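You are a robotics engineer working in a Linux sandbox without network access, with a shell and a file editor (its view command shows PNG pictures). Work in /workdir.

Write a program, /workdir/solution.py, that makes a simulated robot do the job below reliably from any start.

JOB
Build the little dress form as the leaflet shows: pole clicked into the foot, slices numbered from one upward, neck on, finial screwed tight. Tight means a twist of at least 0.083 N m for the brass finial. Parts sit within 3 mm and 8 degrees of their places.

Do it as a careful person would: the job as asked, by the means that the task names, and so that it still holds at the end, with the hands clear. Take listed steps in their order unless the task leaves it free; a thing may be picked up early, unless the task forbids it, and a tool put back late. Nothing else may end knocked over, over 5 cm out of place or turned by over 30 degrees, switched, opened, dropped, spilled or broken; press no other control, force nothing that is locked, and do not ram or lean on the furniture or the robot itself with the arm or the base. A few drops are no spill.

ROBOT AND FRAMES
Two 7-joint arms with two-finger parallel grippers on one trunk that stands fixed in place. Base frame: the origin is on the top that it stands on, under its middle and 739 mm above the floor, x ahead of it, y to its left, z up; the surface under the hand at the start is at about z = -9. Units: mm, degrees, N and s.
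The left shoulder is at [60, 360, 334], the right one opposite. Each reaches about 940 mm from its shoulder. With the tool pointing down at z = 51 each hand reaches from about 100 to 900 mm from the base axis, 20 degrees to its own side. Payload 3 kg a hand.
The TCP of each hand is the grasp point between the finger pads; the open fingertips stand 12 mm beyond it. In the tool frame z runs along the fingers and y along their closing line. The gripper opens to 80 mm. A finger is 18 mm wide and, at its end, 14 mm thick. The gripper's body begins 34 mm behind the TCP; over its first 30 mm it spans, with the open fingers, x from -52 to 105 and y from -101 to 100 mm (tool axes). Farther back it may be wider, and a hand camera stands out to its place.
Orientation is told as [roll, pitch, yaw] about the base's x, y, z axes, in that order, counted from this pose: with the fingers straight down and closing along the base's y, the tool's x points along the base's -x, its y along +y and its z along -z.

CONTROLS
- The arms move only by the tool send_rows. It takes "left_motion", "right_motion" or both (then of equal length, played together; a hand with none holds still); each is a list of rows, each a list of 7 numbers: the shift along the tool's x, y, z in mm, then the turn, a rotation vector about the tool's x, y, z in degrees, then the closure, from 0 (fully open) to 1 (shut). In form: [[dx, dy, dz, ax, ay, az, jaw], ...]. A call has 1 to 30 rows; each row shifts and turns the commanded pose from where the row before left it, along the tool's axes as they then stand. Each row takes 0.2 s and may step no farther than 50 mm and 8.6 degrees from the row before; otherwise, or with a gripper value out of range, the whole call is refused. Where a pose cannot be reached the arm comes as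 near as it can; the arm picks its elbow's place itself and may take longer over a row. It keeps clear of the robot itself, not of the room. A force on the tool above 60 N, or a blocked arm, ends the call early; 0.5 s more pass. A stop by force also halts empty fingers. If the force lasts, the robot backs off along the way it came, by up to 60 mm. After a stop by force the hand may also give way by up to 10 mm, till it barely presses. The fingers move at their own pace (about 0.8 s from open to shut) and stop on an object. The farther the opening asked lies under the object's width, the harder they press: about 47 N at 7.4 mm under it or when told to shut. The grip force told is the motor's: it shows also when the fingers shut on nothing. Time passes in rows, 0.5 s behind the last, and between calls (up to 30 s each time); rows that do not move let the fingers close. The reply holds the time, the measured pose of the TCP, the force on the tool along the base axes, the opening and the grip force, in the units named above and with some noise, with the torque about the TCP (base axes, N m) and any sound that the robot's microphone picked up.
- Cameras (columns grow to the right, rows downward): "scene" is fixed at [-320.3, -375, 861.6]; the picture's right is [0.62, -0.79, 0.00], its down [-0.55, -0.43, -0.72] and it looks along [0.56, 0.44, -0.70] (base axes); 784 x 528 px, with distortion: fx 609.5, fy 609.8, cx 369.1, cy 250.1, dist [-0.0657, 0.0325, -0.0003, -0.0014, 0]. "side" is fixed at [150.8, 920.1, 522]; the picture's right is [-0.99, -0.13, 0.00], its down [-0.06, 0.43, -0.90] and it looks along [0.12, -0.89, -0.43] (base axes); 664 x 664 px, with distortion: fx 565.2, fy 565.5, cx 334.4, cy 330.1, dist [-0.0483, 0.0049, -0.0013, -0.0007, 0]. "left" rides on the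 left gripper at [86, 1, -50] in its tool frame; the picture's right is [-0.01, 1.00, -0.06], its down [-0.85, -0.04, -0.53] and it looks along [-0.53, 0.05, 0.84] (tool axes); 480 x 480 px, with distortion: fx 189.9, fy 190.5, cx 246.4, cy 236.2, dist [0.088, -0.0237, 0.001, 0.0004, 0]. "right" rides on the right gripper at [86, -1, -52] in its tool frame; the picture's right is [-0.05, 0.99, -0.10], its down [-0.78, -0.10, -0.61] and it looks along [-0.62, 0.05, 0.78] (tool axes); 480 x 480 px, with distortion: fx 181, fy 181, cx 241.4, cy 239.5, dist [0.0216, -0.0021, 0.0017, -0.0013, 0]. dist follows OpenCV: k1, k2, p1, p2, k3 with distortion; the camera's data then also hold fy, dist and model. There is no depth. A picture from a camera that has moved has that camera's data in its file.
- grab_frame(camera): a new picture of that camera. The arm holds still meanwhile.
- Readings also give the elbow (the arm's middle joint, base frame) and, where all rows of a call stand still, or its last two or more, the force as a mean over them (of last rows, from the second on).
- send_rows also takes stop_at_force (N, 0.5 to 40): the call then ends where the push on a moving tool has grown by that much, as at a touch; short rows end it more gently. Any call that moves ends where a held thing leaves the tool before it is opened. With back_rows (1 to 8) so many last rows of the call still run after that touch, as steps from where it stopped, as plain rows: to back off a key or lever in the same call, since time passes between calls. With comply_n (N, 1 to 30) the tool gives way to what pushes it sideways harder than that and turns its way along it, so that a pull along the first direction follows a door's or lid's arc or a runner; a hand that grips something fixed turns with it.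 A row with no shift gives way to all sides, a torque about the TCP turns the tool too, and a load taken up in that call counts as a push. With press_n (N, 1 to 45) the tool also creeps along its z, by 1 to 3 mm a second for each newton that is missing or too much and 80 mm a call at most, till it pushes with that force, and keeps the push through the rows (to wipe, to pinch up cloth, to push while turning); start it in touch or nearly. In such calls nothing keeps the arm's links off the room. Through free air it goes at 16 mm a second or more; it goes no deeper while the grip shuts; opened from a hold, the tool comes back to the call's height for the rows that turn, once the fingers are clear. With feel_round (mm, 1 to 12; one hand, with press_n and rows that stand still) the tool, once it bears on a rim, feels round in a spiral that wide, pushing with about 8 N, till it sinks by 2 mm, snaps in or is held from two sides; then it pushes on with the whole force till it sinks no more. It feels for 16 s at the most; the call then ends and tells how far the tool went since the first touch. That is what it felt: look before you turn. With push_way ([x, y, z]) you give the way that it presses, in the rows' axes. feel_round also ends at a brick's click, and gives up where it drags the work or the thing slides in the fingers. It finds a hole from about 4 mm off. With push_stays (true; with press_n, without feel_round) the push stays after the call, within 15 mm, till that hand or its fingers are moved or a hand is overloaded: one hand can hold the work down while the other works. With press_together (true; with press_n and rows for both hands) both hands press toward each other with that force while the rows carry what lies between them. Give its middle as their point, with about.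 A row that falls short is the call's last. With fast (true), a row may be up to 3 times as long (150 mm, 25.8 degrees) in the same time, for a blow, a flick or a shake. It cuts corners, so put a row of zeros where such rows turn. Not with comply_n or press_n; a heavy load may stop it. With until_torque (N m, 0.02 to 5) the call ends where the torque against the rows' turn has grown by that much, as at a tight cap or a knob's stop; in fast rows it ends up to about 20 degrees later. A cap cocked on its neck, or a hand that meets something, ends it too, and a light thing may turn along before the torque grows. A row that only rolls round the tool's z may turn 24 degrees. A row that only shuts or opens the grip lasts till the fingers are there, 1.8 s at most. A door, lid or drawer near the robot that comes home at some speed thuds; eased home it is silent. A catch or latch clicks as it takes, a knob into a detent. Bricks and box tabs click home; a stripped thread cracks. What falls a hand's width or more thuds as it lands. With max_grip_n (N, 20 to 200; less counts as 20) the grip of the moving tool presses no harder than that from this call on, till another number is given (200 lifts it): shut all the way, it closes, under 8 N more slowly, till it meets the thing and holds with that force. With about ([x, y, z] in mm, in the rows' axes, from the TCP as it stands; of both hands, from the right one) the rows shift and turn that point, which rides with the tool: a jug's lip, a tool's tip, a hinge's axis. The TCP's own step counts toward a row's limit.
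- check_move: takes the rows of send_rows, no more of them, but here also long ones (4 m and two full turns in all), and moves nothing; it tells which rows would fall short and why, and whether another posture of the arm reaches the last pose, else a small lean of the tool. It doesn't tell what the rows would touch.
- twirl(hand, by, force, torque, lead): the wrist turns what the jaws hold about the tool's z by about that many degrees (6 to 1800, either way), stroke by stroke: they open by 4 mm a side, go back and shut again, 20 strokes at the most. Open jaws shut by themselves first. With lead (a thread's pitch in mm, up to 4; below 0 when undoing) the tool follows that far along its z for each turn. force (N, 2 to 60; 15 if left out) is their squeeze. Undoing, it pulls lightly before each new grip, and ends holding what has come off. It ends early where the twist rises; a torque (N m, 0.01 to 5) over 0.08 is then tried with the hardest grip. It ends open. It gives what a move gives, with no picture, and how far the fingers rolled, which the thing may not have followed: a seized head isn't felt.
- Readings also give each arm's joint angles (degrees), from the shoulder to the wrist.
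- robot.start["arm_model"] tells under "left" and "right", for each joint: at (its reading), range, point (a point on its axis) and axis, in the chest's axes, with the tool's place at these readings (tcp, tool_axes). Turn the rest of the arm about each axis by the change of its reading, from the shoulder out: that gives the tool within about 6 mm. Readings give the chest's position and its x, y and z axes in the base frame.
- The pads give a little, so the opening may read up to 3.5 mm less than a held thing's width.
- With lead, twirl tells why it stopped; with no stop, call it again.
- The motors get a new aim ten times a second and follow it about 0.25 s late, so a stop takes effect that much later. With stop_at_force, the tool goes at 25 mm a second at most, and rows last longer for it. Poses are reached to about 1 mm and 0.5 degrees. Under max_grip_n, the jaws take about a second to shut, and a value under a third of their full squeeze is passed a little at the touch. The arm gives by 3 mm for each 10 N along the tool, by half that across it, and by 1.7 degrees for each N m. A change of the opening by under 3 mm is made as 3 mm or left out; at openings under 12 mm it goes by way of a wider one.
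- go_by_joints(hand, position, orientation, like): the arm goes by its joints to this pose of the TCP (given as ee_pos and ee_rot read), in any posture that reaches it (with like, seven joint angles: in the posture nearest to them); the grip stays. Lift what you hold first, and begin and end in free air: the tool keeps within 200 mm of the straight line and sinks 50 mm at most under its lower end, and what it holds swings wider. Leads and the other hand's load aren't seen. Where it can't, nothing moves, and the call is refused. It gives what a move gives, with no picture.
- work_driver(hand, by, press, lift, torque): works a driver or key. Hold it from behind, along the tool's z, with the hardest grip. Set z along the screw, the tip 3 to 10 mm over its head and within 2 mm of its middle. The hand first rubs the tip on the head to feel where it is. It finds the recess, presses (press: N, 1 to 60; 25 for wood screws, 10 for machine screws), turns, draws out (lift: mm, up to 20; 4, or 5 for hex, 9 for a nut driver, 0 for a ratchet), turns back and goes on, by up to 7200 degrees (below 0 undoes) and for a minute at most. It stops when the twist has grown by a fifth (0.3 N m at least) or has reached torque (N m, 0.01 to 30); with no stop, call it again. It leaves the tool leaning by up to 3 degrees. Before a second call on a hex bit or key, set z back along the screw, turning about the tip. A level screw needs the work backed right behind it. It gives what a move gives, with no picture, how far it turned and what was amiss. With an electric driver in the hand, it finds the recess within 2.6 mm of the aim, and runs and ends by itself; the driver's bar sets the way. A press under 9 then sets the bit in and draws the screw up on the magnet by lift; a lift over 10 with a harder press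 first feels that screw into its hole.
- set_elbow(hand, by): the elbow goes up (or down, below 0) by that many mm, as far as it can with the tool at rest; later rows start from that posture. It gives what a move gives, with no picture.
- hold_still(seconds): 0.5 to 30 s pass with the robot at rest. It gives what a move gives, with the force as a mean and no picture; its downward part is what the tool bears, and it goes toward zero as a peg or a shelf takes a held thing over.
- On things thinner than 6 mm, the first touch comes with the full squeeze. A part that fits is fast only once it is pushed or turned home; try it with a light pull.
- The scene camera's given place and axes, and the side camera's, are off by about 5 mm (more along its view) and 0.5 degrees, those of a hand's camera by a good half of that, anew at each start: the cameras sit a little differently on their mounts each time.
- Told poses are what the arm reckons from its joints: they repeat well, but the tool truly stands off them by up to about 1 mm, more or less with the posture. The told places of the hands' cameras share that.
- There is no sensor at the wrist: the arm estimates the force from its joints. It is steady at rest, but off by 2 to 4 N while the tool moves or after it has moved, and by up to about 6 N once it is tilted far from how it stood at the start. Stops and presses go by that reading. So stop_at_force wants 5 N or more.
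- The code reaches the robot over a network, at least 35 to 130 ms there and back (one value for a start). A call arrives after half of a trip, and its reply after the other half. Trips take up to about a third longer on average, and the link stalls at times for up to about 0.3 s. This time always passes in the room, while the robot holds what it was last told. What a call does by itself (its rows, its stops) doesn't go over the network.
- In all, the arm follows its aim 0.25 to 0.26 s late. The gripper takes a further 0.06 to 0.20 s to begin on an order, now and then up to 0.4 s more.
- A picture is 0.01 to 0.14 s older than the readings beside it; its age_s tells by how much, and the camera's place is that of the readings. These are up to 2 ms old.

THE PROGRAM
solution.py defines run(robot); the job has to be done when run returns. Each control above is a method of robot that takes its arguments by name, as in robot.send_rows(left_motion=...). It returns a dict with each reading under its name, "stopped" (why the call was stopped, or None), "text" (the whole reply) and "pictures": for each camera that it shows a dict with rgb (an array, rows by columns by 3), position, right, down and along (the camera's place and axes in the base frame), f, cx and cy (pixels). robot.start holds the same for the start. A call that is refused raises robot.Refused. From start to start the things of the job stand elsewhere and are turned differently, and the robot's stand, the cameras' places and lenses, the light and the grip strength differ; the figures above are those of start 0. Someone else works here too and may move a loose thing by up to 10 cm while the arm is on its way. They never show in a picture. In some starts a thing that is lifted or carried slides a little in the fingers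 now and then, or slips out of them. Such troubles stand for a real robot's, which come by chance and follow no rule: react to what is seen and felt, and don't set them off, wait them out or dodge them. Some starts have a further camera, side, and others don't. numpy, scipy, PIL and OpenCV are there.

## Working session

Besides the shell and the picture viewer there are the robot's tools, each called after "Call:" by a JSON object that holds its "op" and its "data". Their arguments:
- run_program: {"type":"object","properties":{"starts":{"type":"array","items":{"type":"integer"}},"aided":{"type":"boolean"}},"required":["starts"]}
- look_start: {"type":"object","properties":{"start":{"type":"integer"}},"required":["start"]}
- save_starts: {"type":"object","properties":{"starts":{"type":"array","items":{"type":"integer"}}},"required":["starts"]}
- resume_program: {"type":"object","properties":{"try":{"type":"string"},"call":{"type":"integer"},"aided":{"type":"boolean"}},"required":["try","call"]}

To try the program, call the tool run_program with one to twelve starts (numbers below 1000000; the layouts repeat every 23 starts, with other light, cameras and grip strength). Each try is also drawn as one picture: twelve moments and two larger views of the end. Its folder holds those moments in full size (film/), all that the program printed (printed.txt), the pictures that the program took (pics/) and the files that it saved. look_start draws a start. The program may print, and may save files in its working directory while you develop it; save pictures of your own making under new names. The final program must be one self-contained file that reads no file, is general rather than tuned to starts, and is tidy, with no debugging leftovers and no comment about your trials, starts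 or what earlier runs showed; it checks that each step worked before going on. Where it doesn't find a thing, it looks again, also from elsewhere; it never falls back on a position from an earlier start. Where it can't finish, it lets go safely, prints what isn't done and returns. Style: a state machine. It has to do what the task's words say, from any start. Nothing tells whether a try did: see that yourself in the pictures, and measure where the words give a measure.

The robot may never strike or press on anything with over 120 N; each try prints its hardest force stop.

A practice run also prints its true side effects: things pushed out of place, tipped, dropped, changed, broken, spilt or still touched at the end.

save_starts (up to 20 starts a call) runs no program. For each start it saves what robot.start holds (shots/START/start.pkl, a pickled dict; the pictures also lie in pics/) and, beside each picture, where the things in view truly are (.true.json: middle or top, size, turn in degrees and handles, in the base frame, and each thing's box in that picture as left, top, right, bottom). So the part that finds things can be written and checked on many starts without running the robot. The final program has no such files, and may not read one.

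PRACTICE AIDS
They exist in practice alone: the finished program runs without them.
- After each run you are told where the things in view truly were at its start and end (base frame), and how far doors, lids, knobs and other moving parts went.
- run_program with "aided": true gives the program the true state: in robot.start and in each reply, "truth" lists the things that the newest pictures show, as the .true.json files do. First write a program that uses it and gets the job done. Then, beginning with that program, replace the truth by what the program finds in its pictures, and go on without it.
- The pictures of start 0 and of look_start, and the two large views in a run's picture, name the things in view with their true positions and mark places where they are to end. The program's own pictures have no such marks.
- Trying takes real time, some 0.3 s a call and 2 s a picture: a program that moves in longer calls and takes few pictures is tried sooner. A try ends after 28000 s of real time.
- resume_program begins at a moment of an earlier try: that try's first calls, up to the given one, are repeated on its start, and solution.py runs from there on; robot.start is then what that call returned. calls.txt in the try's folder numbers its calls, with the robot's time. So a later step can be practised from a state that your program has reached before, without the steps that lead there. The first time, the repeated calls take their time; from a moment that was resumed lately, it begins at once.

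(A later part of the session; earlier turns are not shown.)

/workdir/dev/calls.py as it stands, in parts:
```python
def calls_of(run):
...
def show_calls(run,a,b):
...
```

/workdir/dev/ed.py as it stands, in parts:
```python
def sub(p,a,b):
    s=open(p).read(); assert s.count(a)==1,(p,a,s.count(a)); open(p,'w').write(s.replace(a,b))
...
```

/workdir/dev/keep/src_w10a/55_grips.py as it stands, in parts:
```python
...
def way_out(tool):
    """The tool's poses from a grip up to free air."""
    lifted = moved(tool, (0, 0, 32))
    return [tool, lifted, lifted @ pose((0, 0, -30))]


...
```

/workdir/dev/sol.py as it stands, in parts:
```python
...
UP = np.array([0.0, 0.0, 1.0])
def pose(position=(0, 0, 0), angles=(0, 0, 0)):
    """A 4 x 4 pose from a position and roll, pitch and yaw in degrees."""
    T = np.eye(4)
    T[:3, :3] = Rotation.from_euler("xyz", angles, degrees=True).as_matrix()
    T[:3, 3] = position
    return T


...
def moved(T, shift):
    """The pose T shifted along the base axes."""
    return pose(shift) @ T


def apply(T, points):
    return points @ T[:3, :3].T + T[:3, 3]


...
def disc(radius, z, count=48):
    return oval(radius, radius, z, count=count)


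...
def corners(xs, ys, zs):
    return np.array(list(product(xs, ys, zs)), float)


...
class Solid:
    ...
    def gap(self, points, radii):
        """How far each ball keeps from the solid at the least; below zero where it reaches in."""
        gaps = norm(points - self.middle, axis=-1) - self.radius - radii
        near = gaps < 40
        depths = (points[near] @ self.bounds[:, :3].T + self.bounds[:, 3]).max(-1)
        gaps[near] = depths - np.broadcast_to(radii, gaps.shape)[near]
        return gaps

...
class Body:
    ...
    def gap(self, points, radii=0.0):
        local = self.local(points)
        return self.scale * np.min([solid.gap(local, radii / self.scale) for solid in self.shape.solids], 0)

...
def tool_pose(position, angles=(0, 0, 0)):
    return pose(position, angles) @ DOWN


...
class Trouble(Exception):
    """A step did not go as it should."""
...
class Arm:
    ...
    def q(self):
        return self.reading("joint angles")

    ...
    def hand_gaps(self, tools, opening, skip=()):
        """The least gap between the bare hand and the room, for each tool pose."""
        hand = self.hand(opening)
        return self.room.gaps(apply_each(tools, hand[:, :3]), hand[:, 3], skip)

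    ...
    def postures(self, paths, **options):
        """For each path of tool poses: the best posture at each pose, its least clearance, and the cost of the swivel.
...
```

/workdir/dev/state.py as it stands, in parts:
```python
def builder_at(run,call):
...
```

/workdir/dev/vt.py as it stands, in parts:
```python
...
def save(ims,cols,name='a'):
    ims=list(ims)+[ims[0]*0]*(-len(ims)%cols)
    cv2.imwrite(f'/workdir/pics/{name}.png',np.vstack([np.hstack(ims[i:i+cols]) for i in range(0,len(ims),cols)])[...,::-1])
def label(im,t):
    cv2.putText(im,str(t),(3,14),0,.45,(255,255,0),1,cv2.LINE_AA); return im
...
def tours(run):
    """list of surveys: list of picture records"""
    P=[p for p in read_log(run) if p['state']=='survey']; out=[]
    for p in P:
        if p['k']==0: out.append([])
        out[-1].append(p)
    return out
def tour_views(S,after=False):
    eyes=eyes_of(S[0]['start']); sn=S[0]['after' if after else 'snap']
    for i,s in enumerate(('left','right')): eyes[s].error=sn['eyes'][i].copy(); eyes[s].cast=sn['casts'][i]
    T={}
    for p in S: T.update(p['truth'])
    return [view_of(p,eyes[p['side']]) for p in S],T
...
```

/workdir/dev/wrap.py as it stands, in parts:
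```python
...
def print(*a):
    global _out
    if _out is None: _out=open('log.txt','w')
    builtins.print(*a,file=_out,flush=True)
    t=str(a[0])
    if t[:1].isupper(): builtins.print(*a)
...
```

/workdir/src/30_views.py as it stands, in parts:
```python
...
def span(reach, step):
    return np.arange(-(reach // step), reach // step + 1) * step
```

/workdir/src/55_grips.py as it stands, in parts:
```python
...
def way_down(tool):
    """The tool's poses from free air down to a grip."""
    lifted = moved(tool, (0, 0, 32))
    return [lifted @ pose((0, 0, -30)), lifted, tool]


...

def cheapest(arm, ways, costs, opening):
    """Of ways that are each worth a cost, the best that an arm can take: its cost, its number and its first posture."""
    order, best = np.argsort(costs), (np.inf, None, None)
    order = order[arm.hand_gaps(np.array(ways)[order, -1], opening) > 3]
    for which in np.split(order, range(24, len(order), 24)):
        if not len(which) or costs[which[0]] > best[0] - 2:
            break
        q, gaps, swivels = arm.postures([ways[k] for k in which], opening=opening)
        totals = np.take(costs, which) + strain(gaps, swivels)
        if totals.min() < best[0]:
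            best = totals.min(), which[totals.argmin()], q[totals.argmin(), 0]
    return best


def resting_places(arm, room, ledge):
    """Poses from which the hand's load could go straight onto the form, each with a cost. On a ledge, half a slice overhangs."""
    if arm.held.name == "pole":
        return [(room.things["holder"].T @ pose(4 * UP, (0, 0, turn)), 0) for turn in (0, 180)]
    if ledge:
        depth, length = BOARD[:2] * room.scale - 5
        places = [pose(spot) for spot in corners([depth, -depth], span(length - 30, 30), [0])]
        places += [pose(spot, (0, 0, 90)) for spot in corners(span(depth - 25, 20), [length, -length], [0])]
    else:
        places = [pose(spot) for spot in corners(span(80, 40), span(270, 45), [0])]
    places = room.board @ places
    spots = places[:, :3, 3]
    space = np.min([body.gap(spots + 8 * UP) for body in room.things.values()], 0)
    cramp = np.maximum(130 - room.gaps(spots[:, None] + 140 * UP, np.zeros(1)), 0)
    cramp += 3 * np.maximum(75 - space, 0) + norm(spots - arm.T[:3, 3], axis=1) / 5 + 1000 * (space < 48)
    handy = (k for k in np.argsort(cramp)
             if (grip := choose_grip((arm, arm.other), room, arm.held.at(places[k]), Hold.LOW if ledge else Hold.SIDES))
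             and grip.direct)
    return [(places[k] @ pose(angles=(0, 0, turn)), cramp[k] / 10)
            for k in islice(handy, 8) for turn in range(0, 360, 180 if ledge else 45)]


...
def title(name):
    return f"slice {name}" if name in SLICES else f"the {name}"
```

```bash
cd /workdir && grep -v -E "reads|load [0-9]|slice [0-9] \[" runs/068_start1122/log.txt | cut -c1-170; cat > dev/rcalls.py <<'E'
def show_resumed(run,a=0,b=999):
    C=calls_of(run); show_calls(run,max(a,1),b)
E
./py <<'E' | cut -c1-230
show_calls('068_start1122',24,50)
E
```

```text
survey 7 call 221 pic 0 t 352.2
   guess neck [307.98 330.42   5.89] [0.37, 0.34]
   guess finial [305.8  331.13  16.8 ] [0.7, 0.48]
   guess neck [389.82 320.78  11.19] [0.88, 0.63]
   guess finial [388.15 320.52  14.18] [0.5, 0.41]
   guess finial [ 83.65 -92.02  -3.65] [0.23, 0.24]
   guess finial [  64.09 -156.17  -10.  ] [0.19, 0.23]
   eyes [array([ 1.3 , -1.22,  3.11]), array([ 1.11, -0.19, -2.1 ])] scale 1.051 cpu 27 {7: 6}
   err mean [ 0.19  0.46 -0.36] max [0.65 1.12 1.1 ]
fetch 7 call 244 pic 10 t 394.0
   recognise 7 0.87
   ! 250 send_rows ['stopped in row 4 (right hand): the force on the tool changed by as much as was asked; the ']
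   held right [  5.3    0.2  -25.75] [-37.4 -74.9  41.2] w 54.4 tool [ 213.1 -309.    66. ] [ 6.7 49.3 54.1]
line_up 7 call 254 pic 12 t 435.4
   held right [  5.3    0.2  -25.75] [-37.4 -74.9  41.2] w 54.4 tool [ 213.1 -309.    66. ] [ 6.7 49.3 54.1]
   hover off [-122.09 -329.99 -162.32] form [331.53  14.39   3.01] 63.3 [[331.0, 14.0, 31.0], -114.0]
set_down 7 call 254 pic 12 t 435.4
   recognise 7 0.85
fetch 7 call 262 pic 13 t 453.8
   recognise 7 0.78
   held left [ -0.69   0.2  -13.33] [0.3 0.6 0. ] w 55.1 tool [ 240.2 -205.8   78.8] [ 0.2 -0.1 31.5]
line_up 7 call 274 pic 15 t 472.2
   form 0.72 tip 0.67 [-0.09  0.09  0.09]
   held left [ -0.66   0.32 -13.36] [ 0.7  0.8 -0.2] w 55.1 tool [331.9  14.4 239.3] [-0.5 -0.9 66.1]
   hover off [ 0.24  0.01 11.52] form [331.24  14.32   3.16] 66.1 [[331.0, 14.0, 31.0], -114.0]
lower 7 call 278 pic 16 t 480.2
   lowered 39.6 [0. 0.] off [0.29 0.02]
inspect 7 call 280 pic 16 t 484.6
   mounted 7 0.84 [-0.54 -0.04  0.72]
Not done: slice 8, the neck, the finial
24 fetch send_r r (3, [0.0, 0.0, 0.0, 0.0, 0.0, 0.0], 0.05) {'max_grip_n': 200} [328.5, -186.7, 282.2] [-0.1, 14.1, -167.9] F [-0.4, 1.5, -0.8] Tz 0.08 w 76.2   t 421.3
25 fetch go_by_ r   [215.3, -309.5, 65.5] [6.3, 49.1, 52.6] F [0.8, -0.1, 1.5] Tz -0.03 w 76.2   t 425.9
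26 fetch pic {'camera': 'right'}
27 fetch send_r r (2, [0.3, 1.1, 30.5, 0.6, 0.0, -0.6], 0.05)  [197.0, -325.2, 46.0] [6.3, 49.2, 53.2] F [2.3, -0.6, 1.2] Tz -0.12 w 76.2   t 427.1
28 fetch send_r r (6, [-20.4, -2.0, 17.6, -0.0, -0.0, -0.0], 0.05) {'stop_at_force': 7} [197.6, -324.7, 19.4] [6.3, 49.1, 53.2] F [1.5, -1.4, 1.4] Tz -0.08 w 76.2   t 428.9
29 fetch send_r r (4, [-3.8, -0.4, 3.3, -0.0, -0.0, -0.0], 0.05) {'stop_at_force': 7} [197.9, -324.7, 14.4] [6.2, 49.1, 53.1] F [0.8, 0.2, 2.5] Tz 0.03 w 76.2 stopped in row 4 (right hand):  t 430.7
30 fetch send_r r (3, [0.0, 0.0, 0.0, 0.0, 0.0, 0.0], 0.43) {'max_grip_n': 20} [197.9, -324.6, 14.6] [6.6, 49.0, 53.5] F [0.3, 0.0, 2.0] Tz -0.06 w 54.7   t 432.9
31 fetch send_r r (4, [24.2, 2.5, -20.3, 0.1, 0.0, -0.4], 0.43)  [196.7, -325.2, 45.5] [6.7, 49.3, 54.1] F [0.2, -0.2, -0.9] Tz -0.07 w 54.4   t 434.4
32 fetch send_r r (2, [0.0, -0.0, -30.0, -0.0, 0.0, 0.0], 0.43)  [213.1, -309.0, 66.0] [6.7, 49.3, 54.1] F [-0.1, -1.3, -0.3] Tz -0.06 w 54.4   t 435.4
33 fetch pic {'camera': 'right'}
34 set_down go_by_ r   [283.6, -188.1, 73.5] [-5.1, 62.8, 16.2] F [2.0, -3.1, 1.4] Tz -0.27 w 54.4   t 444.9
35 set_down send_r r (7, [0.0, -0.0, 30.0, -0.0, 0.0, 0.0], 0.43) {'stop_at_force': 7} [258.5, -198.6, 60.0] [-5.2, 62.8, 16.2] F [2.8, -1.8, 0.7] Tz -0.2 w 54.4   t 446.9
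36 set_down send_r r (6, [-24.0, 1.1, 12.3, -0.0, 0.0, 0.0], 0.43) {'stop_at_force': 7} [259.3, -198.0, 33.3] [-5.1, 62.8, 16.2] F [2.3, -1.3, 1.3] Tz -0.06 w 54.4   t 448.7
37 set_down send_r r (4, [-4.4, 0.2, 2.3, -0.0, 0.0, 0.0], 0.43) {'stop_at_force': 7} [258.7, -197.3, 28.2] [-5.2, 62.7, 16.2] F [1.6, -2.5, 1.8] Tz -0.17 w 54.4   t 450.1
38 set_down send_r r (3, [0.0, 0.0, 0.0, 0.0, 0.0, 0.0], 0.14) {'max_grip_n': 200} [258.6, -197.2, 28.2] [-5.2, 62.7, 16.2] F [1.5, -2.3, 2.3] Tz -0.16 w 68.3   t 451.7
39 set_down send_r r (2, [28.6, -1.4, -14.6, -0.0, 0.0, 0.0], 0.14)  [258.7, -197.9, 59.9] [-5.1, 62.7, 16.2] F [1.4, -2.4, -0.1] Tz -0.24 w 68.3   t 452.7
40 set_down send_r r (2, [-0.2, 0.0, -29.9, -0.0, 0.0, 0.0], 0.14)  [283.2, -188.2, 73.7] [-5.1, 62.7, 16.2] F [1.6, -2.1, 1.0] Tz -0.24 w 68.3   t 453.8
41 set_down pic {'camera': 'right'}
42 fetch go_by_ r   [283.4, -188.2, 124.3] [-5.1, 62.6, 16.2] F [2.0, -0.9, 1.0] Tz -0.07 w 68.3   t 455.7
43 fetch go_by_ r   [480.3, -349.6, 449.2] [0.0, 0.1, 0.0] F [0.5, 0.9, 0.8] Tz 0.02 w 68.3   t 458.5
44 fetch send_r l (3, [0.0, 0.0, 0.0, 0.0, 0.0, 0.0], 0.1) {'max_grip_n': 200} [479.9, 350.4, 450.1] [-0.2, -0.1, 0.1] F [0.3, -0.1, 0.9] Tz 0.03 w 71.7   t 460.0
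45 fetch go_by_ l   [239.1, -204.9, 77.5] [0.2, -0.2, 31.5] F [1.2, -1.0, -0.3] Tz -0.01 w 71.7   t 463.2
46 fetch pic {'camera': 'left'}
47 fetch send_r l (2, [-0.1, -1.1, 29.4, -0.1, 0.1, -0.0], 0.1)  [240.4, -205.3, 47.9] [0.3, -0.1, 31.5] F [0.7, 0.7, 1.6] Tz 0.07 w 71.7   t 464.4
48 fetch send_r l (6, [-0.0, -0.1, 27.0, -0.0, 0.0, -0.0], 0.1) {'stop_at_force': 7} [240.4, -205.7, 20.9] [0.2, -0.1, 31.5] F [0.1, 0.6, 1.5] Tz 0.02 w 71.7   t 466.2
49 fetch send_r l (4, [-0.0, -0.0, 5.0, -0.0, 0.0, -0.0], 0.1) {'stop_at_force': 7} [240.3, -205.6, 16.6] [0.2, -0.1, 31.5] F [-0.3, 0.4, 1.3] Tz -0.06 w 71.7   t 467.6
50 fetch send_r l (3, [0.0, 0.0, 0.0, 0.0, 0.0, 0.0], 0.43) {'max_grip_n': 20} [240.3, -205.6, 16.5] [0.2, -0.1, 31.5] F [-0.3, 0.8, 1.9] Tz -0.08 w 55.1   t 469.7
```

Call:
{"op": "resume_program", "data": {"try": "066_start1122", "call": 235, "aided": true}}

```text
start 1122: the program ran to its end; ended at 495 s after 65 calls; force stops 0; side effects: none; picture: runs/069_start1122/film.png
truly, at the start (base frame, mm): iron foot middle [331.0, 14.0, 31.0], turned -114.0 degrees; number one slice middle [284.0, -158.0, 10.0], turned -104.0 degrees; number two slice middle [257.0, 183.0, 10.0], turned 86.0 degrees; number three slice middle [104.0, -51.0, 4.0], turned -142.0 degrees; number four slice middle [507.0, 298.0, 10.0], turned 65.0 degrees; number five slice middle [432.0, -34.0, 10.0], turned 3.0 degrees; number six slice middle [439.0, 70.0, 10.0], turned 109.0 degrees; number seven slice middle [203.0, -320.0, 10.0], turned -89.0 degrees; number eight slice middle [371.0, -257.0, 10.0], turned -55.0 degrees; wooden neck middle [390.0, 321.0, 11.0], turned 98.0 degrees; flat pole middle [397.0, -125.0, 94.0], turned 76.0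 degrees; brass finial middle [306.0, 331.0, 17.0], turned 9.0 degrees; leaflet middle [595.0, -76.0, 129.0], turned -105.0 degrees; blue work board middle [332.0, 3.0, 11.0], turned -104.0 degrees; orange t-shirt middle [426.0, 516.0, 27.0], its own corners (two of the hem, then the upper outer ends) [[430.0, 480.0, 3.0], [440.0, 505.0, -3.0], [522.0, 552.0, -3.0], [320.0, 513.0, -3.0]], the middle of its top edge [418.0, 563.0, -2.0], 21% lying open
truly, at the end (base frame, mm): iron foot middle [331.0, 14.0, 31.0], turned -114.0 degrees; number one slice middle [331.0, 14.0, 67.0], turned -111.0 degrees; number two slice middle [331.0, 14.0, 83.0], turned 66.0 degrees; number three slice middle [331.0, 14.0, 99.0], turned -114.0 degrees; number four slice middle [332.0, 14.0, 115.0], turned 68.0 degrees; number five slice middle [331.0, 14.0, 130.0], turned 63.0 degrees; number six slice middle [332.0, 14.0, 146.0], turned 62.0 degrees; number seven slice middle [178.0, -347.0, 7.0], turned -147.0 degrees; number eight slice middle [371.0, -257.0, 10.0], turned -55.0 degrees; wooden neck middle [390.0, 321.0, 11.0], turned 98.0 degrees; flat pole middle [331.0, 14.0, 126.0], turned 66.0 degrees; brass finial middle [306.0, 331.0, 17.0], turned 9.0 degrees
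FETCH: the fingers met something on the way to slice 7
FETCH: the fingers met something on the way to slice 7
FETCH: no hand can get at slice 7
FETCH: no hand can get at slice 7
FETCH: no hand can get at slice 7
FETCH: no hand can get at slice 7
FETCH: no hand can get at slice 7
Not done: slice 7, slice 8, the neck, the finial
```

```bash
cd /workdir && grep -v -E "reads|load [0-9]|slice [0-9] \[|guess" runs/069_start1122/log.txt | cut -c1-150; ./py <<'E' | cut -c1-200 | grep -v "survey\|recover" | head -30
show_calls('069_start1122',22,90)
E
```

```text
survey 7 call 221 pic 0 t 375.3
   eyes [array([ 1.37, -1.15,  3.07]), array([ 1.1 , -0.23, -2.09])] scale 1.051 cpu 25 {7: 5}
   err mean [ 0.33  0.42 -0.2 ] max [1.14 1.01 0.72]
fetch 7 call 244 pic 10 t 419.3
   recognise 7 0.71
   ! 249 send_rows ['left hand out of reach, approached as far as the arm can: row 2 (row 2: the arm would meet']
   ! 250 send_rows ['left hand out of reach, approached as far as the arm can: row 1 (row 1: the arm would meet']
FETCH: the fingers met something on the way to slice 7
recover 7 call 250 pic 11 t 455.0
   ! 252 send_rows ['left hand out of reach, approached as far as the arm can: row 1 (row 1: the arm would meet']
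   recognise 7 0.67
fetch 7 call 254 pic 12 t 458.7
   recognise 7 0.74
   ! 259 send_rows ['left hand out of reach, approached as far as the arm can: row 2 (row 2: the arm would meet']
   ! 260 send_rows ['left hand out of reach, approached as far as the arm can: row 3 (row 3: the arm would meet']
FETCH: the fingers met something on the way to slice 7
recover 7 call 260 pic 13 t 465.8
   ! 262 send_rows ['left hand out of reach, approached as far as the arm can: row 1 (row 1: the arm would meet']
   recognise 7 0.68
fetch 7 call 264 pic 14 t 469.5
FETCH: no hand can get at slice 7
recover 7 call 264 pic 14 t 469.5
   ! 266 send_rows ['left hand out of reach, approached as far as the arm can: row 1 (row 1: the arm would meet']
   recognise 7 0.65
fetch 7 call 268 pic 15 t 473.8
FETCH: no hand can get at slice 7
recover 7 call 268 pic 15 t 473.8
   ! 270 send_rows ['left hand out of reach, approached as far as the arm can: row 1 (row 1: the arm would meet']
   recognise 7 0.66
fetch 7 call 272 pic 16 t 478.0
FETCH: no hand can get at slice 7
recover 7 call 272 pic 16 t 478.0
   ! 274 send_rows ['left hand out of reach, approached as far as the arm can: row 1 (row 1: the arm would meet']
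   recognise 7 0.71
fetch 7 call 276 pic 17 t 482.3
FETCH: no hand can get at slice 7
recover 7 call 276 pic 17 t 482.3
   ! 278 send_rows ['left hand out of reach, approached as far as the arm can: row 1 (row 1: the arm would meet']
   recognise 7 0.65
fetch 7 call 280 pic 18 t 486.6
FETCH: no hand can get at slice 7
recover 7 call 280 pic 18 t 486.6
   ! 282 send_rows ['left hand out of reach, approached as far as the arm can: row 1 (row 1: the arm would meet']
   recognise 7 0.65
leave 7 call 284 pic 19 t 490.9
   ! 285 send_rows ['left hand out of reach, approached as far as the arm can: row 1 (row 1: the arm would meet']
Not done: slice 7, slice 8, the neck, the finial
24 fetch go_by_ r   [480.4, -349.6, 450.4] [-0.1, 0.0, 0.1] F [-0.3, 0.8, -0.4] Tz 0.12 w 79.9   t 448.4
25 fetch send_r l (3, [0.0, 0.0, 0.0, 0.0, 0.0, 0.0], 0.1) {'max_grip_n': 200} [480.0, 350.2, 449.6] [0.1, -0.3, 0.0] F [0.3, 0.5, -1.2] Tz 0.07 w 72.1   t 450.1
26 fetch go_by_ l   [202.3, -333.1, 73.9] [-4.0, -23.5, -145.3] F [1.2, 0.2, 0.9] Tz 0.03 w 72.1   t 453.0
27 fetch pic {'camera': 'left'}
28 fetch send_r l (2, [-1.7, 0.1, 30.7, -0.1, 0.1, -0.2], 0.1)  [193.3, -338.1, 51.5] [-4.0, -23.5, -145.2] F [0.5, 0.7, 2.0] Tz -0.04 w 72.1   t 454.2
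29 fetch send_r l (7, [9.9, 1.4, 30.1, -0.1, 0.1, -0.2], 0.1) {'stop_at_force': 7} [193.1, -337.8, 50.4] [-4.0, -23.5, -145.2] F [1.6, 1.4, 1.3] Tz -0.01 w 72.1   t 455.0
34 fetch send_r l (3, [0.0, 0.0, 0.0, 0.0, 0.0, 0.0], 0.1) {'max_grip_n': 200} [193.3, -338.0, 54.3] [-4.0, -23.5, -145.1] F [0.4, -0.1, 1.7] Tz 0.02 w 72.1   t 460.5
35 fetch go_by_ l   [237.1, -236.1, 53.4] [-4.0, -23.5, -144.9] F [1.6, 0.2, 1.6] Tz -0.01 w 72.1   t 462.0
36 fetch go_by_ l   [202.1, -333.2, 74.1] [-4.2, -22.9, -144.9] F [1.1, -0.5, 2.4] Tz -0.08 w 72.1   t 463.4
37 fetch pic {'camera': 'left'}
38 fetch send_r l (2, [0.1, 0.0, 29.9, 0.0, 0.2, 0.2], 0.1)  [193.1, -337.4, 51.6] [-4.1, -23.1, -144.8] F [0.7, 0.9, 2.2] Tz 0.16 w 72.1   t 464.6
39 fetch send_r l (7, [10.9, 2.1, 29.7, -0.0, 0.2, 0.3], 0.1) {'stop_at_force': 7} [193.3, -337.2, 44.8] [-4.1, -23.1, -144.7] F [1.1, 0.3, 1.4] Tz 0.04 w 72.1   t 465.8
64 leave send_r l (3, [-15.7, -2.6, -36.7, -0.0, -0.0, -0.0], 0.12)  [193.4, -337.6, 49.6] [-4.0, -23.1, -145.3] F [0.9, 1.7, 2.4] Tz 0.11 w 69.0   t 491.9
65 leave go_by_ l   [479.4, 350.3, 449.6] [-0.3, -0.1, 0.0] F [0.8, 0.3, 0.4] Tz 0.01 w 69.0   t 495.0
```

```bash
cd /workdir && ./py <<'E' | cut -c1-420
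C=calls_of('069_start1122')
for i in (28,29,31,38,39):
    r=C[i][2]; print(i,[l for l in r['text'].split('\n') if 'reach' in l],r['left_ee_pos'],r['left_joint angles'],r['right_joint angles'])
B=builder_at('069_start1122',29); a=B.arms[0]
print(why(a,a.q[None],72))
E
grep -h "out of reach" runs/0[56]*/log.txt | cut -c1-140 | sed 's/.*\[//' | sed 's/row [0-9]*//g' | sort | uniq -c; grep -c "out of reach" runs/0[56]*/log.txt | grep -v ":0"; cat dev/exp_self.py | head -40
```

```text
28 ["left hand out of reach, approached as far as the arm can: row 2 (row 2: the arm would meet the robot's body; short by 6.0 mm and 0.0 degrees)"] [193.3, -338.1, 51.5] [58.9, 51.4, 20.0, 89.4, 13.0, 39.0, -84.7] [0.6, -25.3, 0.7, 127.0, 0.2, 78.2, 1.1]
29 ["left hand out of reach, approached as far as the arm can: row 1 (row 1: the arm would meet the robot's body; short by 3.0 mm and 0.0 degrees)"] [193.1, -337.8, 50.4] [58.9, 51.5, 20.0, 89.4, 13.0, 38.9, -84.7] [0.6, -25.3, 0.7, 127.0, 0.2, 78.2, 1.1]
31 ["left hand out of reach, approached as far as the arm can: row 1 (row 1: the arm would meet the robot's body; short by 16.0 mm and 0.0 degrees)"] [193.3, -338.0, 54.4] [58.8, 51.1, 20.1, 89.6, 13.0, 39.1, -84.6] [0.6, -25.3, 0.7, 127.0, 0.2, 78.2, 1.1]
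38 ["left hand out of reach, approached as far as the arm can: row 2 (row 2: the arm would meet the robot's body; short by 5.0 mm and 0.0 degrees)"] [193.1, -337.4, 51.6] [57.9, 51.6, 21.3, 89.6, 10.8, 38.8, -82.9] [0.6, -25.3, 0.7, 127.0, 0.2, 78.2, 1.1]
39 ["left hand out of reach, approached as far as the arm can: row 3 (row 3: the arm would meet the robot's body; short by 5.0 mm and 0.0 degrees)"] [193.3, -337.2, 44.8] [57.9, 52.4, 21.2, 89.3, 10.7, 38.3, -83.0] [0.6, -25.3, 0.7, 127.0, 0.2, 78.2, 1.1]
[(5, 'stand', 6, [184.0, -348.0, 112.0]), (5, 'other', 4, 0)]
     12 'left hand out of reach, approached as far as the arm can:  (: the arm would meet']
runs/069_start1122/log.txt:12
def run(robot):
    B=Builder(Spy(robot)); B.survey(); B.link.robot=robot; room=B.room; rng=np.random.default_rng(1); out=[]
    stand=room.stand
    for arm in B.arms[::-1]:
        arm.other.stow(); n=0
        while n<45:
            kind=('own','other','own','other','post')[n%5]
            c={'own':arm.chain.shoulder,'other':arm.other.chain.shoulder,'post':np.zeros(3)}[kind]*[1,1,0]+[0,0,rng.uniform(45,70)]
            az=np.radians(rng.uniform(-80,80)); way=np.array([np.cos(az),np.sin(az),0])
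            R=tool_pose((0,0,0),(0,0,rng.uniform(-180,180)))@pose(angles=(0,rng.uniform(-45,45),0))
            P=np.array([moved(R,c+r*way) for r in np.arange(340,60,-5.)])
            q,spare=arm.chain.solve(P,rng.choice([0,0,20,-20,40]))
            m,r,l=arm.chain.cover(q,arm.hand()); mv=l>=2
            room.stand=stand[3:]; g_room=room.gaps(m[:,mv],r[mv]); room.stand=stand
            g=arm.clearance(q)
            ok=np.cumprod((spare>4)&(g_room>12)&(g>(4 if kind=='post' else -12)))>0
            if ok.sum()<4 or g[ok][-1]>12 or g[0]<20: continue
            last=ok.sum()-1; first=max(0,last-16)
            if g[first]<20: continue
            try: arm.travel(P[first],q[first])
            except Trouble as e: print(e); continue
            arm.slide(P[last],5); n+=1
            t=[x for x in B.link.readings['text'].split('\n') if 'reach' in x or 'leant' in x]
            out.append((arm.side,kind,arm.q,arm.other.q,t,flat_gap(arm.T,P[last])))
            arm.aim=arm.T; arm.slide(moved(arm.T,50*way),10)
    pickle.dump((pack(robot.start),out),open('self.pkl','wb'))
DEBUG=False
```

```bash
cd /workdir && ./py <<'E'
S=tours('064_start1111'); print(len(S))
V,T=tour_views(S[2],after=True)
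print(T.get(4))
import glob
print(open('/workdir/runs/064_start1111/printed.txt').read()[:400])
save([label(cv2.resize(v.image.astype('u1'),(320,320)),i) for i,v in enumerate(V)],5)
E
```

```text
15
None
LINE_UP: the right arm was stopped on its way: stopped (right hand): the held thing left the tool; the commanded pose is now the measured one
SURVEY: slice 4 is neither in its place nor to be seen elsewhere
SURVEY: slice 4 is neither in its place nor to be seen elsewhere
SURVEY: slice 4 is neither in its place nor to be seen elsewhere
SURVEY: slice 4 is neither in its place nor to be seen elsewher
```

View /workdir/pics/a.png

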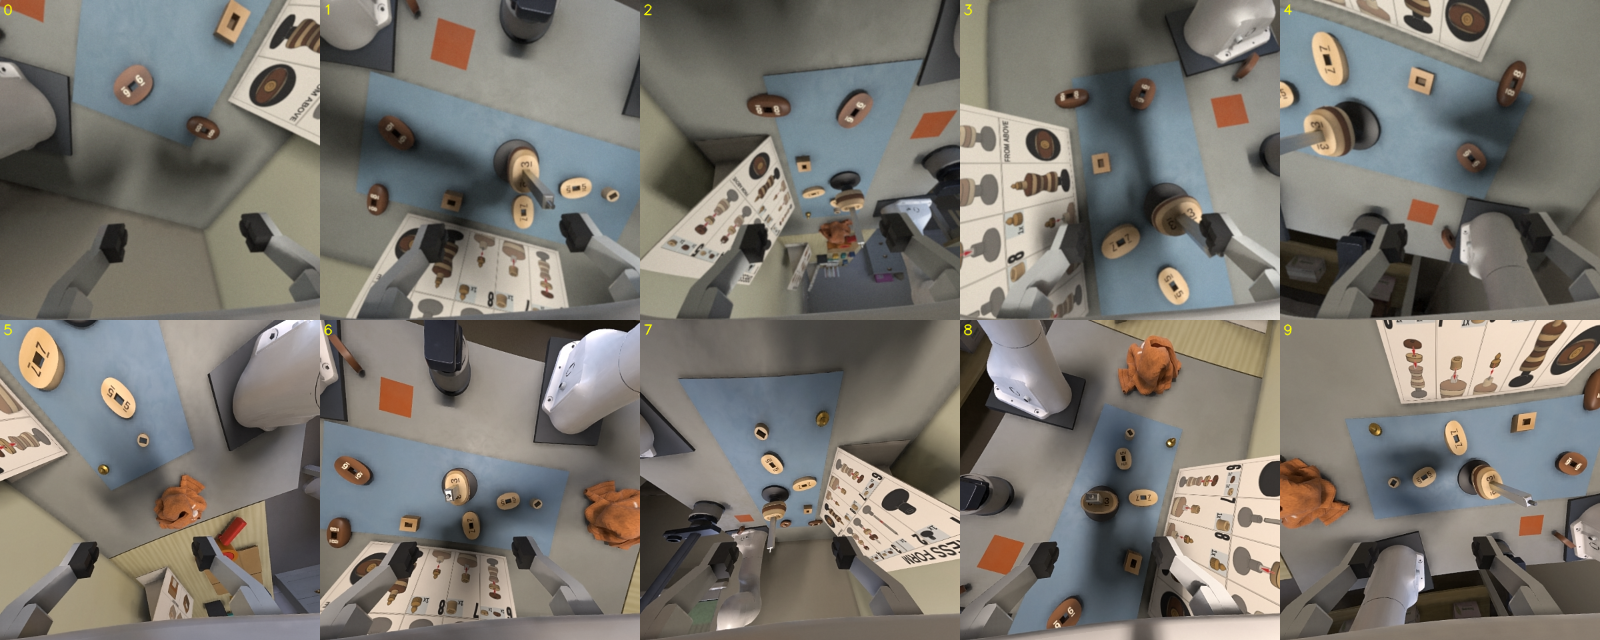

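View /workdir/runs/064_start1111/film.png

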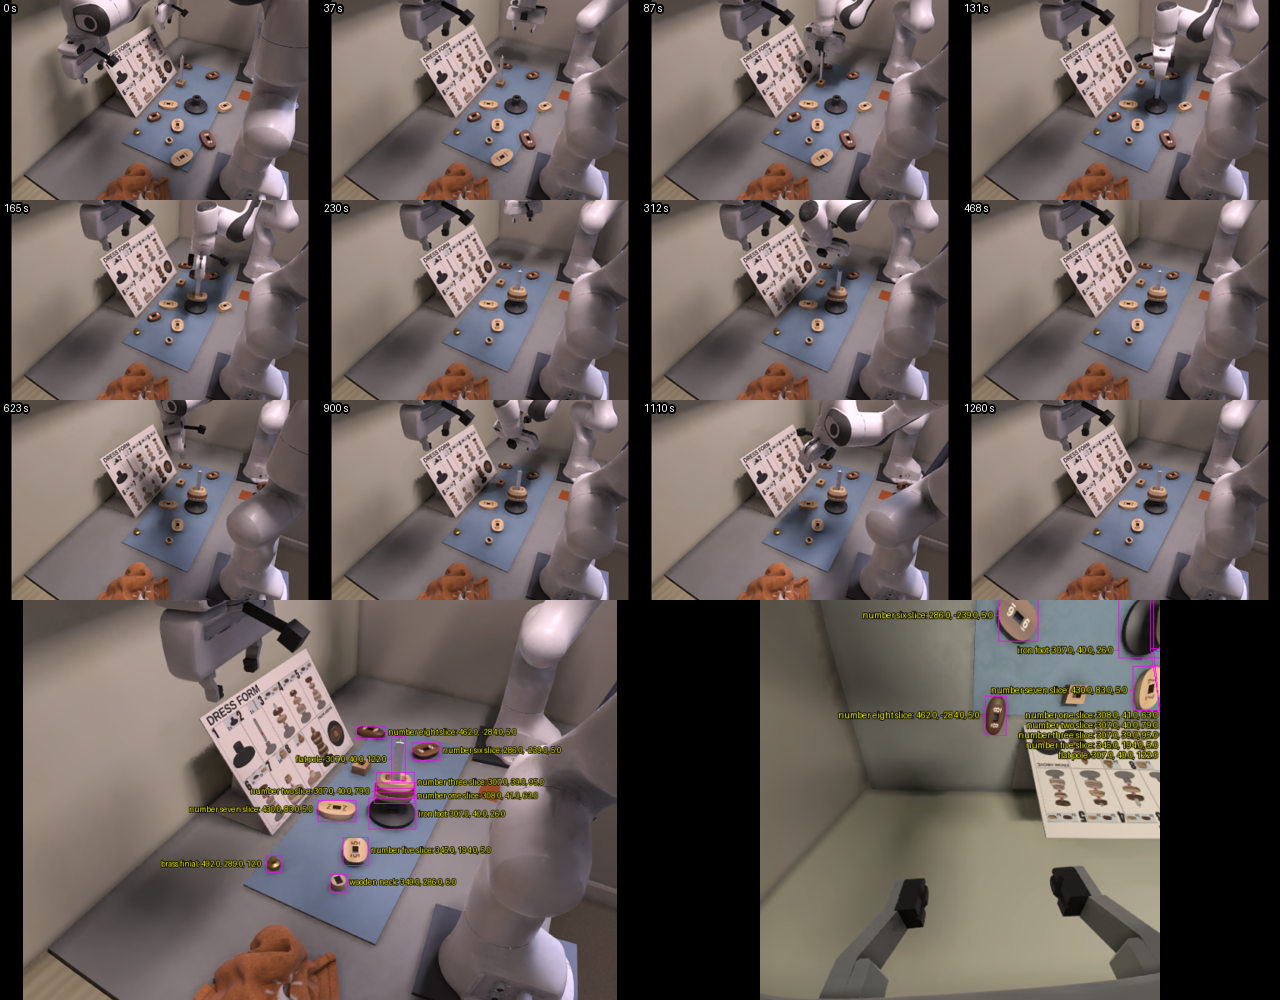

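```bash
cd /workdir && cp -r src dev/keep/src_w12a && cat src/00_head.py src/10_geometry.py; cat dev/cover.py dev/ed.py
```

```text
"""Builds the little dress form: foot, pole, eight slices, neck and finial."""
from enum import Enum, auto
from functools import cache, cached_property
from itertools import islice, product
from typing import NamedTuple

import cv2
import numpy as np
from numpy.linalg import inv, norm
from scipy.optimize import linear_sum_assignment
from scipy.sparse.csgraph import dijkstra
from scipy.spatial import ConvexHull
from scipy.spatial.distance import cdist
from scipy.spatial.transform import Rotation


# ---------------------------------------------------------------- geometry

UP = np.array([0.0, 0.0, 1.0])


def pose(position=(0, 0, 0), angles=(0, 0, 0)):
    """A 4 x 4 pose from a position and roll, pitch and yaw in degrees."""
    T = np.eye(4)
    T[:3, :3] = Rotation.from_euler("xyz", angles, degrees=True).as_matrix()
    T[:3, 3] = position
    return T


def nudge(step):
    """A 4 x 4 pose from a shift and a rotation vector in radians."""
    T = np.eye(4)
    T[:3, :3] = Rotation.from_rotvec(step[3:]).as_matrix()
    T[:3, 3] = step[:3]
    return T


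def between(A, B):
    """The shift and rotation vector that lead from pose A to pose B, in A's axes."""
    D = inv(A) @ B
    return np.r_[D[:3, 3], Rotation.from_matrix(D[:3, :3]).as_rotvec()]


def turn_between(A, B):
    return np.degrees(norm(between(A, B)[3:]))


def moved(T, shift):
    """The pose T shifted along the base axes."""
    return pose(shift) @ T


def apply(T, points):
    return points @ T[:3, :3].T + T[:3, 3]


def apply_each(poses, points):
    return points @ poses[:, :3, :3].transpose(0, 2, 1) + poses[:, None, :3, 3]


def yaw_of(T):
    return np.degrees(np.arctan2(T[1, 0], T[0, 0]))


def tilt_of(T):
    return np.degrees(np.arccos(min(1.0, abs(T[2, 2]))))


def wrap(angle, period=360):
    return (angle + period / 2) % period - period / 2


def flat_gap(A, B):
    """The distance between two poses as seen from above."""
    return norm(A[:2, 3] - B[:2, 3])


def oval(a, b, z, power=2.0, count=48):
    turn = np.arange(count) * 2 * np.pi / count
    c, s = np.cos(turn), np.sin(turn)
    radius = (np.abs(c) ** power + np.abs(s) ** power) ** (-1 / power)
    return np.c_[a * radius * c, b * radius * s, np.full(count, float(z))]


def disc(radius, z, count=48):
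    return oval(radius, radius, z, count=count)


def oblong(a, b, z):
    return np.array([[a, b, z], [-a, b, z], [-a, -b, z], [a, -b, z]], float)


def corners(xs, ys, zs):
    return np.array(list(product(xs, ys, zs)), float)


def row_of(a, b, count):
    return np.linspace(np.array(a, float), np.array(b, float), count)


ALL_WAYS = np.vstack([disc(np.cos(rise), np.sin(rise), 16) for rise in np.radians([0, 20, 45, 70])])


class Solid:
    """The convex hull of some points."""

    def __init__(self, *rings):
        self.points = np.vstack(rings)
        hull = ConvexHull(self.points)
        self.faces = hull.equations
        self.planes = np.unique(self.faces.round(4), axis=0)
        self.bounds = np.vstack([self.planes, np.c_[ALL_WAYS, -(self.points @ ALL_WAYS.T).max(0)]])
        self.edges = np.array([(corner[k - 1], corner[k - 2], face, other[k])
                               for face, (corner, other) in enumerate(zip(hull.simplices, hull.neighbors))
                               for k in range(3) if other[k] > face])
        normals = self.faces[self.edges[:, 2:], :3]
        self.sharp = (normals[:, 0] * normals[:, 1]).sum(1) < np.cos(np.radians(36))
        self.middle = (self.points.min(0) + self.points.max(0)) / 2
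        self.radius = norm(self.points - self.middle, axis=1).max()

    def lines(self, eye):
        """The ends of the outline edges and creases that face an eye."""
        facing = (self.faces[:, :3] @ eye + self.faces[:, 3] > 0)[self.edges[:, 2:]].sum(1)
        return self.edges[(facing == 1) | ((facing == 2) & self.sharp), :2]

    def gap(self, points, radii):
        """How far each ball keeps from the solid at the least; below zero where it reaches in."""
        gaps = norm(points - self.middle, axis=-1) - self.radius - radii
        near = gaps < 40
        depths = (points[near] @ self.bounds[:, :3].T + self.bounds[:, 3]).max(-1)
        gaps[near] = depths - np.broadcast_to(radii, gaps.shape)[near]
        return gaps

    def hides(self, points, eye, grow):
        """Which of the points lie behind or in the solid, grown by so much, as seen from an eye."""
        near = points @ self.planes[:, :3].T + self.planes[:, 3] - grow
        far = self.planes[:, :3] @ eye + self.planes[:, 3] - grow
        crossing = near / (near - far + 1e-12)
        enters = np.where(near > 0, crossing, 0).max(1)
        leaves = np.where(far > 0, crossing, 1).min(1)
        return (enters < leaves) & ~((near > 0) & (far > 0)).any(1)


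class Shape:
    """Convex solids and flat marks. A mark is a loop, and whether its inside is lighter (1), darker (-1) or either (0).

    Marks face upward, but for the underside's, which is the mouth of a hole.
    """

    def __init__(self, solids, marks=(), underside=None):
        self.solids, self.marks = solids, marks
        self.loops = [(*mark, 1) for mark in marks] + [(underside, 0, -1)] * (underside is not None)
        self.points = np.vstack([solid.points for solid in solids] + [loop for loop, _, _ in self.loops])
        self.height = self.points[:, 2].max()
        self.outline = self.points[np.unique((self.points @ np.vstack([ALL_WAYS, -ALL_WAYS]).T).argmax(0))]

    def lines(self, eye, marked):
        """The edges to be expected from an eye: the numbers of their ends, and their shade."""
        found, first = [np.zeros((0, 3), int)], 0
        for solid in self.solids:
            ends = solid.lines(eye) + first
            found.append(np.c_[ends, np.zeros(len(ends), int)])
            first += len(solid.points)
        for loop, shade, facing in self.loops:
            ends = first + np.arange(len(loop))
            if marked and facing * (eye[2] - loop[0, 2]) > 0:
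                found.append(np.c_[ends, np.roll(ends, -1), np.full(len(loop), shade)])
            first += len(loop)
        return np.vstack(found)


class Body:
    """A shape at a pose."""

    def __init__(self, name, shape, T, scale=1.0):
        self.name, self.shape, self.T, self.scale = name, shape, T, scale

    def at(self, T):
        return Body(self.name, self.shape, T, self.scale)

    def local(self, points):
        return (points - self.T[:3, 3]) @ self.T[:3, :3] / self.scale

    def world(self, points):
        return apply(self.T, points * self.scale)

    @property
    def height(self):
        return self.shape.height * self.scale

    @property
    def middle(self):
        return self.world(self.shape.height / 2 * UP)

    @property
    def upright(self):
        return bool(self.T[2, 2] > 0.7)

    @property
    def breadth(self):
        return np.ptp(self.shape.outline[:, 1]) * self.scale

    @property
    def outline(self):
        return self.world(self.shape.outline)

    def gap(self, points, radii=0.0):
        local = self.local(points)
        return self.scale * np.min([solid.gap(local, radii / self.scale) for solid in self.shape.solids], 0)

    def hides(self, points, eye, grow):
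        points, eye = self.local(points), self.local(eye)
        rays = (points - eye) / norm(points - eye, axis=1)[:, None]
        hidden = np.zeros(len(points), bool)
        for solid in self.shape.solids:
            close = norm(np.cross(rays, solid.middle - eye), axis=1) < solid.radius + 2 * abs(grow)
            if close.any():
                hidden[close] |= solid.hides(points[close], eye, grow)
        return hidden


from multiprocessing import Pool
B=builder_at('044_start1023',165); room=B.room; L,R=B.arms
for a in B.arms: B.link.readings[a.side+'_joint angles']=a.park_q; a.held=None
room.things.pop(7,None); base=dict(room.things)
flip=int(sys.argv[1])
def one(xy):
    rng=np.random.default_rng(abs(hash(xy)))
    room.things=dict(base)
    b=resting(7,np.array([*xy,0.])+rng.uniform(-10,10,3),room,(180*flip,0,rng.uniform(0,180)))
    if min(o.gap(b.outline).min() for o in [*base.values(),*room.stand,*room.around[2:]])<-1: return ' '
    if np.ptp(room.floor(b.outline,0))>7 : 
        if room.floor(b.middle[None],0)[0]<-1: return ' '
    room.things[7]=b
    for h,c in ((Hold.SIDES,'.'),(Hold.SNUG,'n'),(Hold.WALL,'w')):
        if choose_grip(B.arms,room,b,h): return c
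    return '#'
xs=range(660,-41,-35); ys=range(640,-681,-40)
with Pool(6) as p: r=p.map(one,[(x,y) for x in xs for y in ys],4)
r=np.array(r).reshape(len(xs),-1)
for x,row in zip(xs,r): print('%4d'%x,' '.join(row))
print({c:int((r==c).sum()) for c in '.nw#'})
def sub(p,a,b):
    s=open(p).read(); assert s.count(a)==1,(p,a,s.count(a)); open(p,'w').write(s.replace(a,b))
def cut(p,a,b,new):
    s=open(p).read(); i=s.index(a); j=s.index(b,i); open(p,'w').write(s[:i]+new+s[j:])
```

```bash
cd /workdir && python3 - <<'E'
exec(open('dev/ed.py').read())
sub('src/55_grips.py','''def cheapest(arm, ways, costs, opening):
    """Of ways that are each worth a cost, the best that an arm can take: its cost, its number and its first posture."""
    order, best = np.argsort(costs), (np.inf, None, None)
    order = order[arm.hand_gaps(np.array(ways)[order, -1], opening) > 3]
    for which in np.split(order, range(24, len(order), 24)):
        if not len(which) or costs[which[0]] > best[0] - 2:
            break
        q, gaps, swivels = arm.postures([ways[k] for k in which], opening=opening)
''','''def cheapest(arm, ways, costs, opening):
    """Of ways that are each worth a cost, the best that an arm can take: its cost, its number and its first posture."""
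    order, best = np.argsort(costs), (np.inf, None, None)
    order = order[arm.hand_gaps(np.array(ways)[order, -1], opening) > 3]
    for which in np.split(order, range(24, len(order), 24)):
        if not len(which) or costs[which[0]] > best[0] - 2:
            break
        q, gaps, swivels = arm.postures([ways[k] for k in which], opening=opening, other_q=arm.other.park_q)
''')
sub('src/55_grips.py','''def resting_places(arm, room, ledge):''','''def way_out(room, body):
    """The shift along the floor that takes a part farthest into the open."""
    shifts = disc(50, 0, 24)
    space = room.gaps(body.middle + shifts[:, None] + 140 * UP, np.zeros(1))
    squeeze = room.gaps(body.outline + shifts[:, None] * np.linspace(0.2, 1, 5)[:, None, None, None], np.zeros(1))
    inward = shifts @ (room.board[:3, 3] - body.middle) / 1000
    return shifts[np.argmax(space + inward + 20 * squeeze.clip(max=1).mean(0))]


def choose_drag(arms, room, body):
    """How shut fingertips on a part's top can draw it into the open: the arm, its first posture, and the tool's poses."""
    shift, ways, costs = way_out(room, body), [], []
    for ahead in (0, 0.2, 0.4):
        plumb = body.middle + ahead * shift + np.outer(span(90, 0.5), UP)
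        for top, yaw, pitch in product(plumb[body.gap(plumb) < -4][-1:], range(0, 360, 20), span(48, 16)):
            tool = tool_pose(top + 4 * UP, (0, pitch, yaw)) @ pose((-9 * np.sign(pitch), 0, -12))
            ways.append([*way_down(tool), moved(tool, shift)])
            costs.append(abs(pitch) / 16 + 5 * ahead)
    cramp = np.maximum(14 - np.array([arm.hand_gaps(np.array(ways)[:, 2], 0) for arm in arms]), 0)
    (_, k, q), arm = min(((cheapest(arm, ways, costs + more, 0), arm) for arm, more in zip(arms, cramp)),
                         key=lambda pair: pair[0][0])
    if k is None:
        raise Trouble(f"no hand can get at {title(body.name)}")
    return arm, q, ways[k]


def resting_places(arm, room, ledge):''')
E
grep -n "def span" -A4 src/30_views.py
sed -e "s/    return '#'/    del room.things[7]\n    try: a,q,w=choose_drag(B.arms,room,b)\n    except Trouble: return '#'\n    d=(w[3]-w[2])[:2,3]; return '^<v>'[int(round(np.degrees(np.arctan2(d[1],d[0]))\/90))%4]/" -e "s/'.nw#'/'.nw#^<v>'/" dev/cover.py > dev/cover2.py; ./py <<'E'
T=tool_pose((0,0,0),(0,32,50))@pose((-9,0,-12)); print(apply(T,corners([-9,9],[0],[12])))
E
nproc; time ./py 0 < dev/cover2.py
```

```text
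224:def span(reach, step):
225-    return np.arange(-(reach // step), reach // step + 1) * step
226-
227-
[[ 9.81 11.69 -9.54]
 [ 0.    0.    0.  ]]
2
 660                                               > w . . . . . . w    
 625         w w   . . w v                           w . . . . . . .    
 590 . . . . . . . . . . .                           . . . . . . . . w  
 555 . . . . . . . . . . .                           w . . . . . . .    
 520 . . . . . . . . . . . w                       . . . . . . . . . w  
 485 . . . . . . . . . . . .     w   . w . .   . . . . . . . . . . . .  
 450 . . . . . . . . . . . w .   . . . . .       . . . . . . . . . . w  
 415 . . . . . . . . . . .     . . . .   w     . . . . . . . . . . . .  
 380 . . . . . . . . . . . . . . . .       . . . . . . . . . . . . . w  
 345 . . . . . . . . . . . . . . .           . . . . . . . . . . . . .  
 310 . . . . . . . . . . . . . . . .       . . . . . w . . . . . . . w  
 275 . . . . . . . . . . . . . . . . .     . . . . . . . . w . . . . . w
 240 . . . . . . . . . . . . . . . . . . . . . . . . . . . . . . . . .  
 205 . . . . . . .   . . . . . . . . . . . . . . . . .   w     . . . .  
 170 . . . .               . . . . . . . . . . .               . . . .  
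 135 . . . .               . . . . . . . . . . .               . . . .  
 100 . . . .               . . . . . . . . . . . w             . . . .  
  65 . . . .               . . . .       w . . .               . . . . .
  30 . . . .               . . .           . . w               . . . . .
  -5 . . . .               . . .           . . .             w . . . . .
 -40 . . . .               . . .           . . .   w           . . . . .
{'.': 446, 'n': 0, 'w': 26, '#': 0, '^': 0, '<': 0, 'v': 1, '>': 1}
real	2m26.871s
user	4m47.650s
sys	0m1.581s
```

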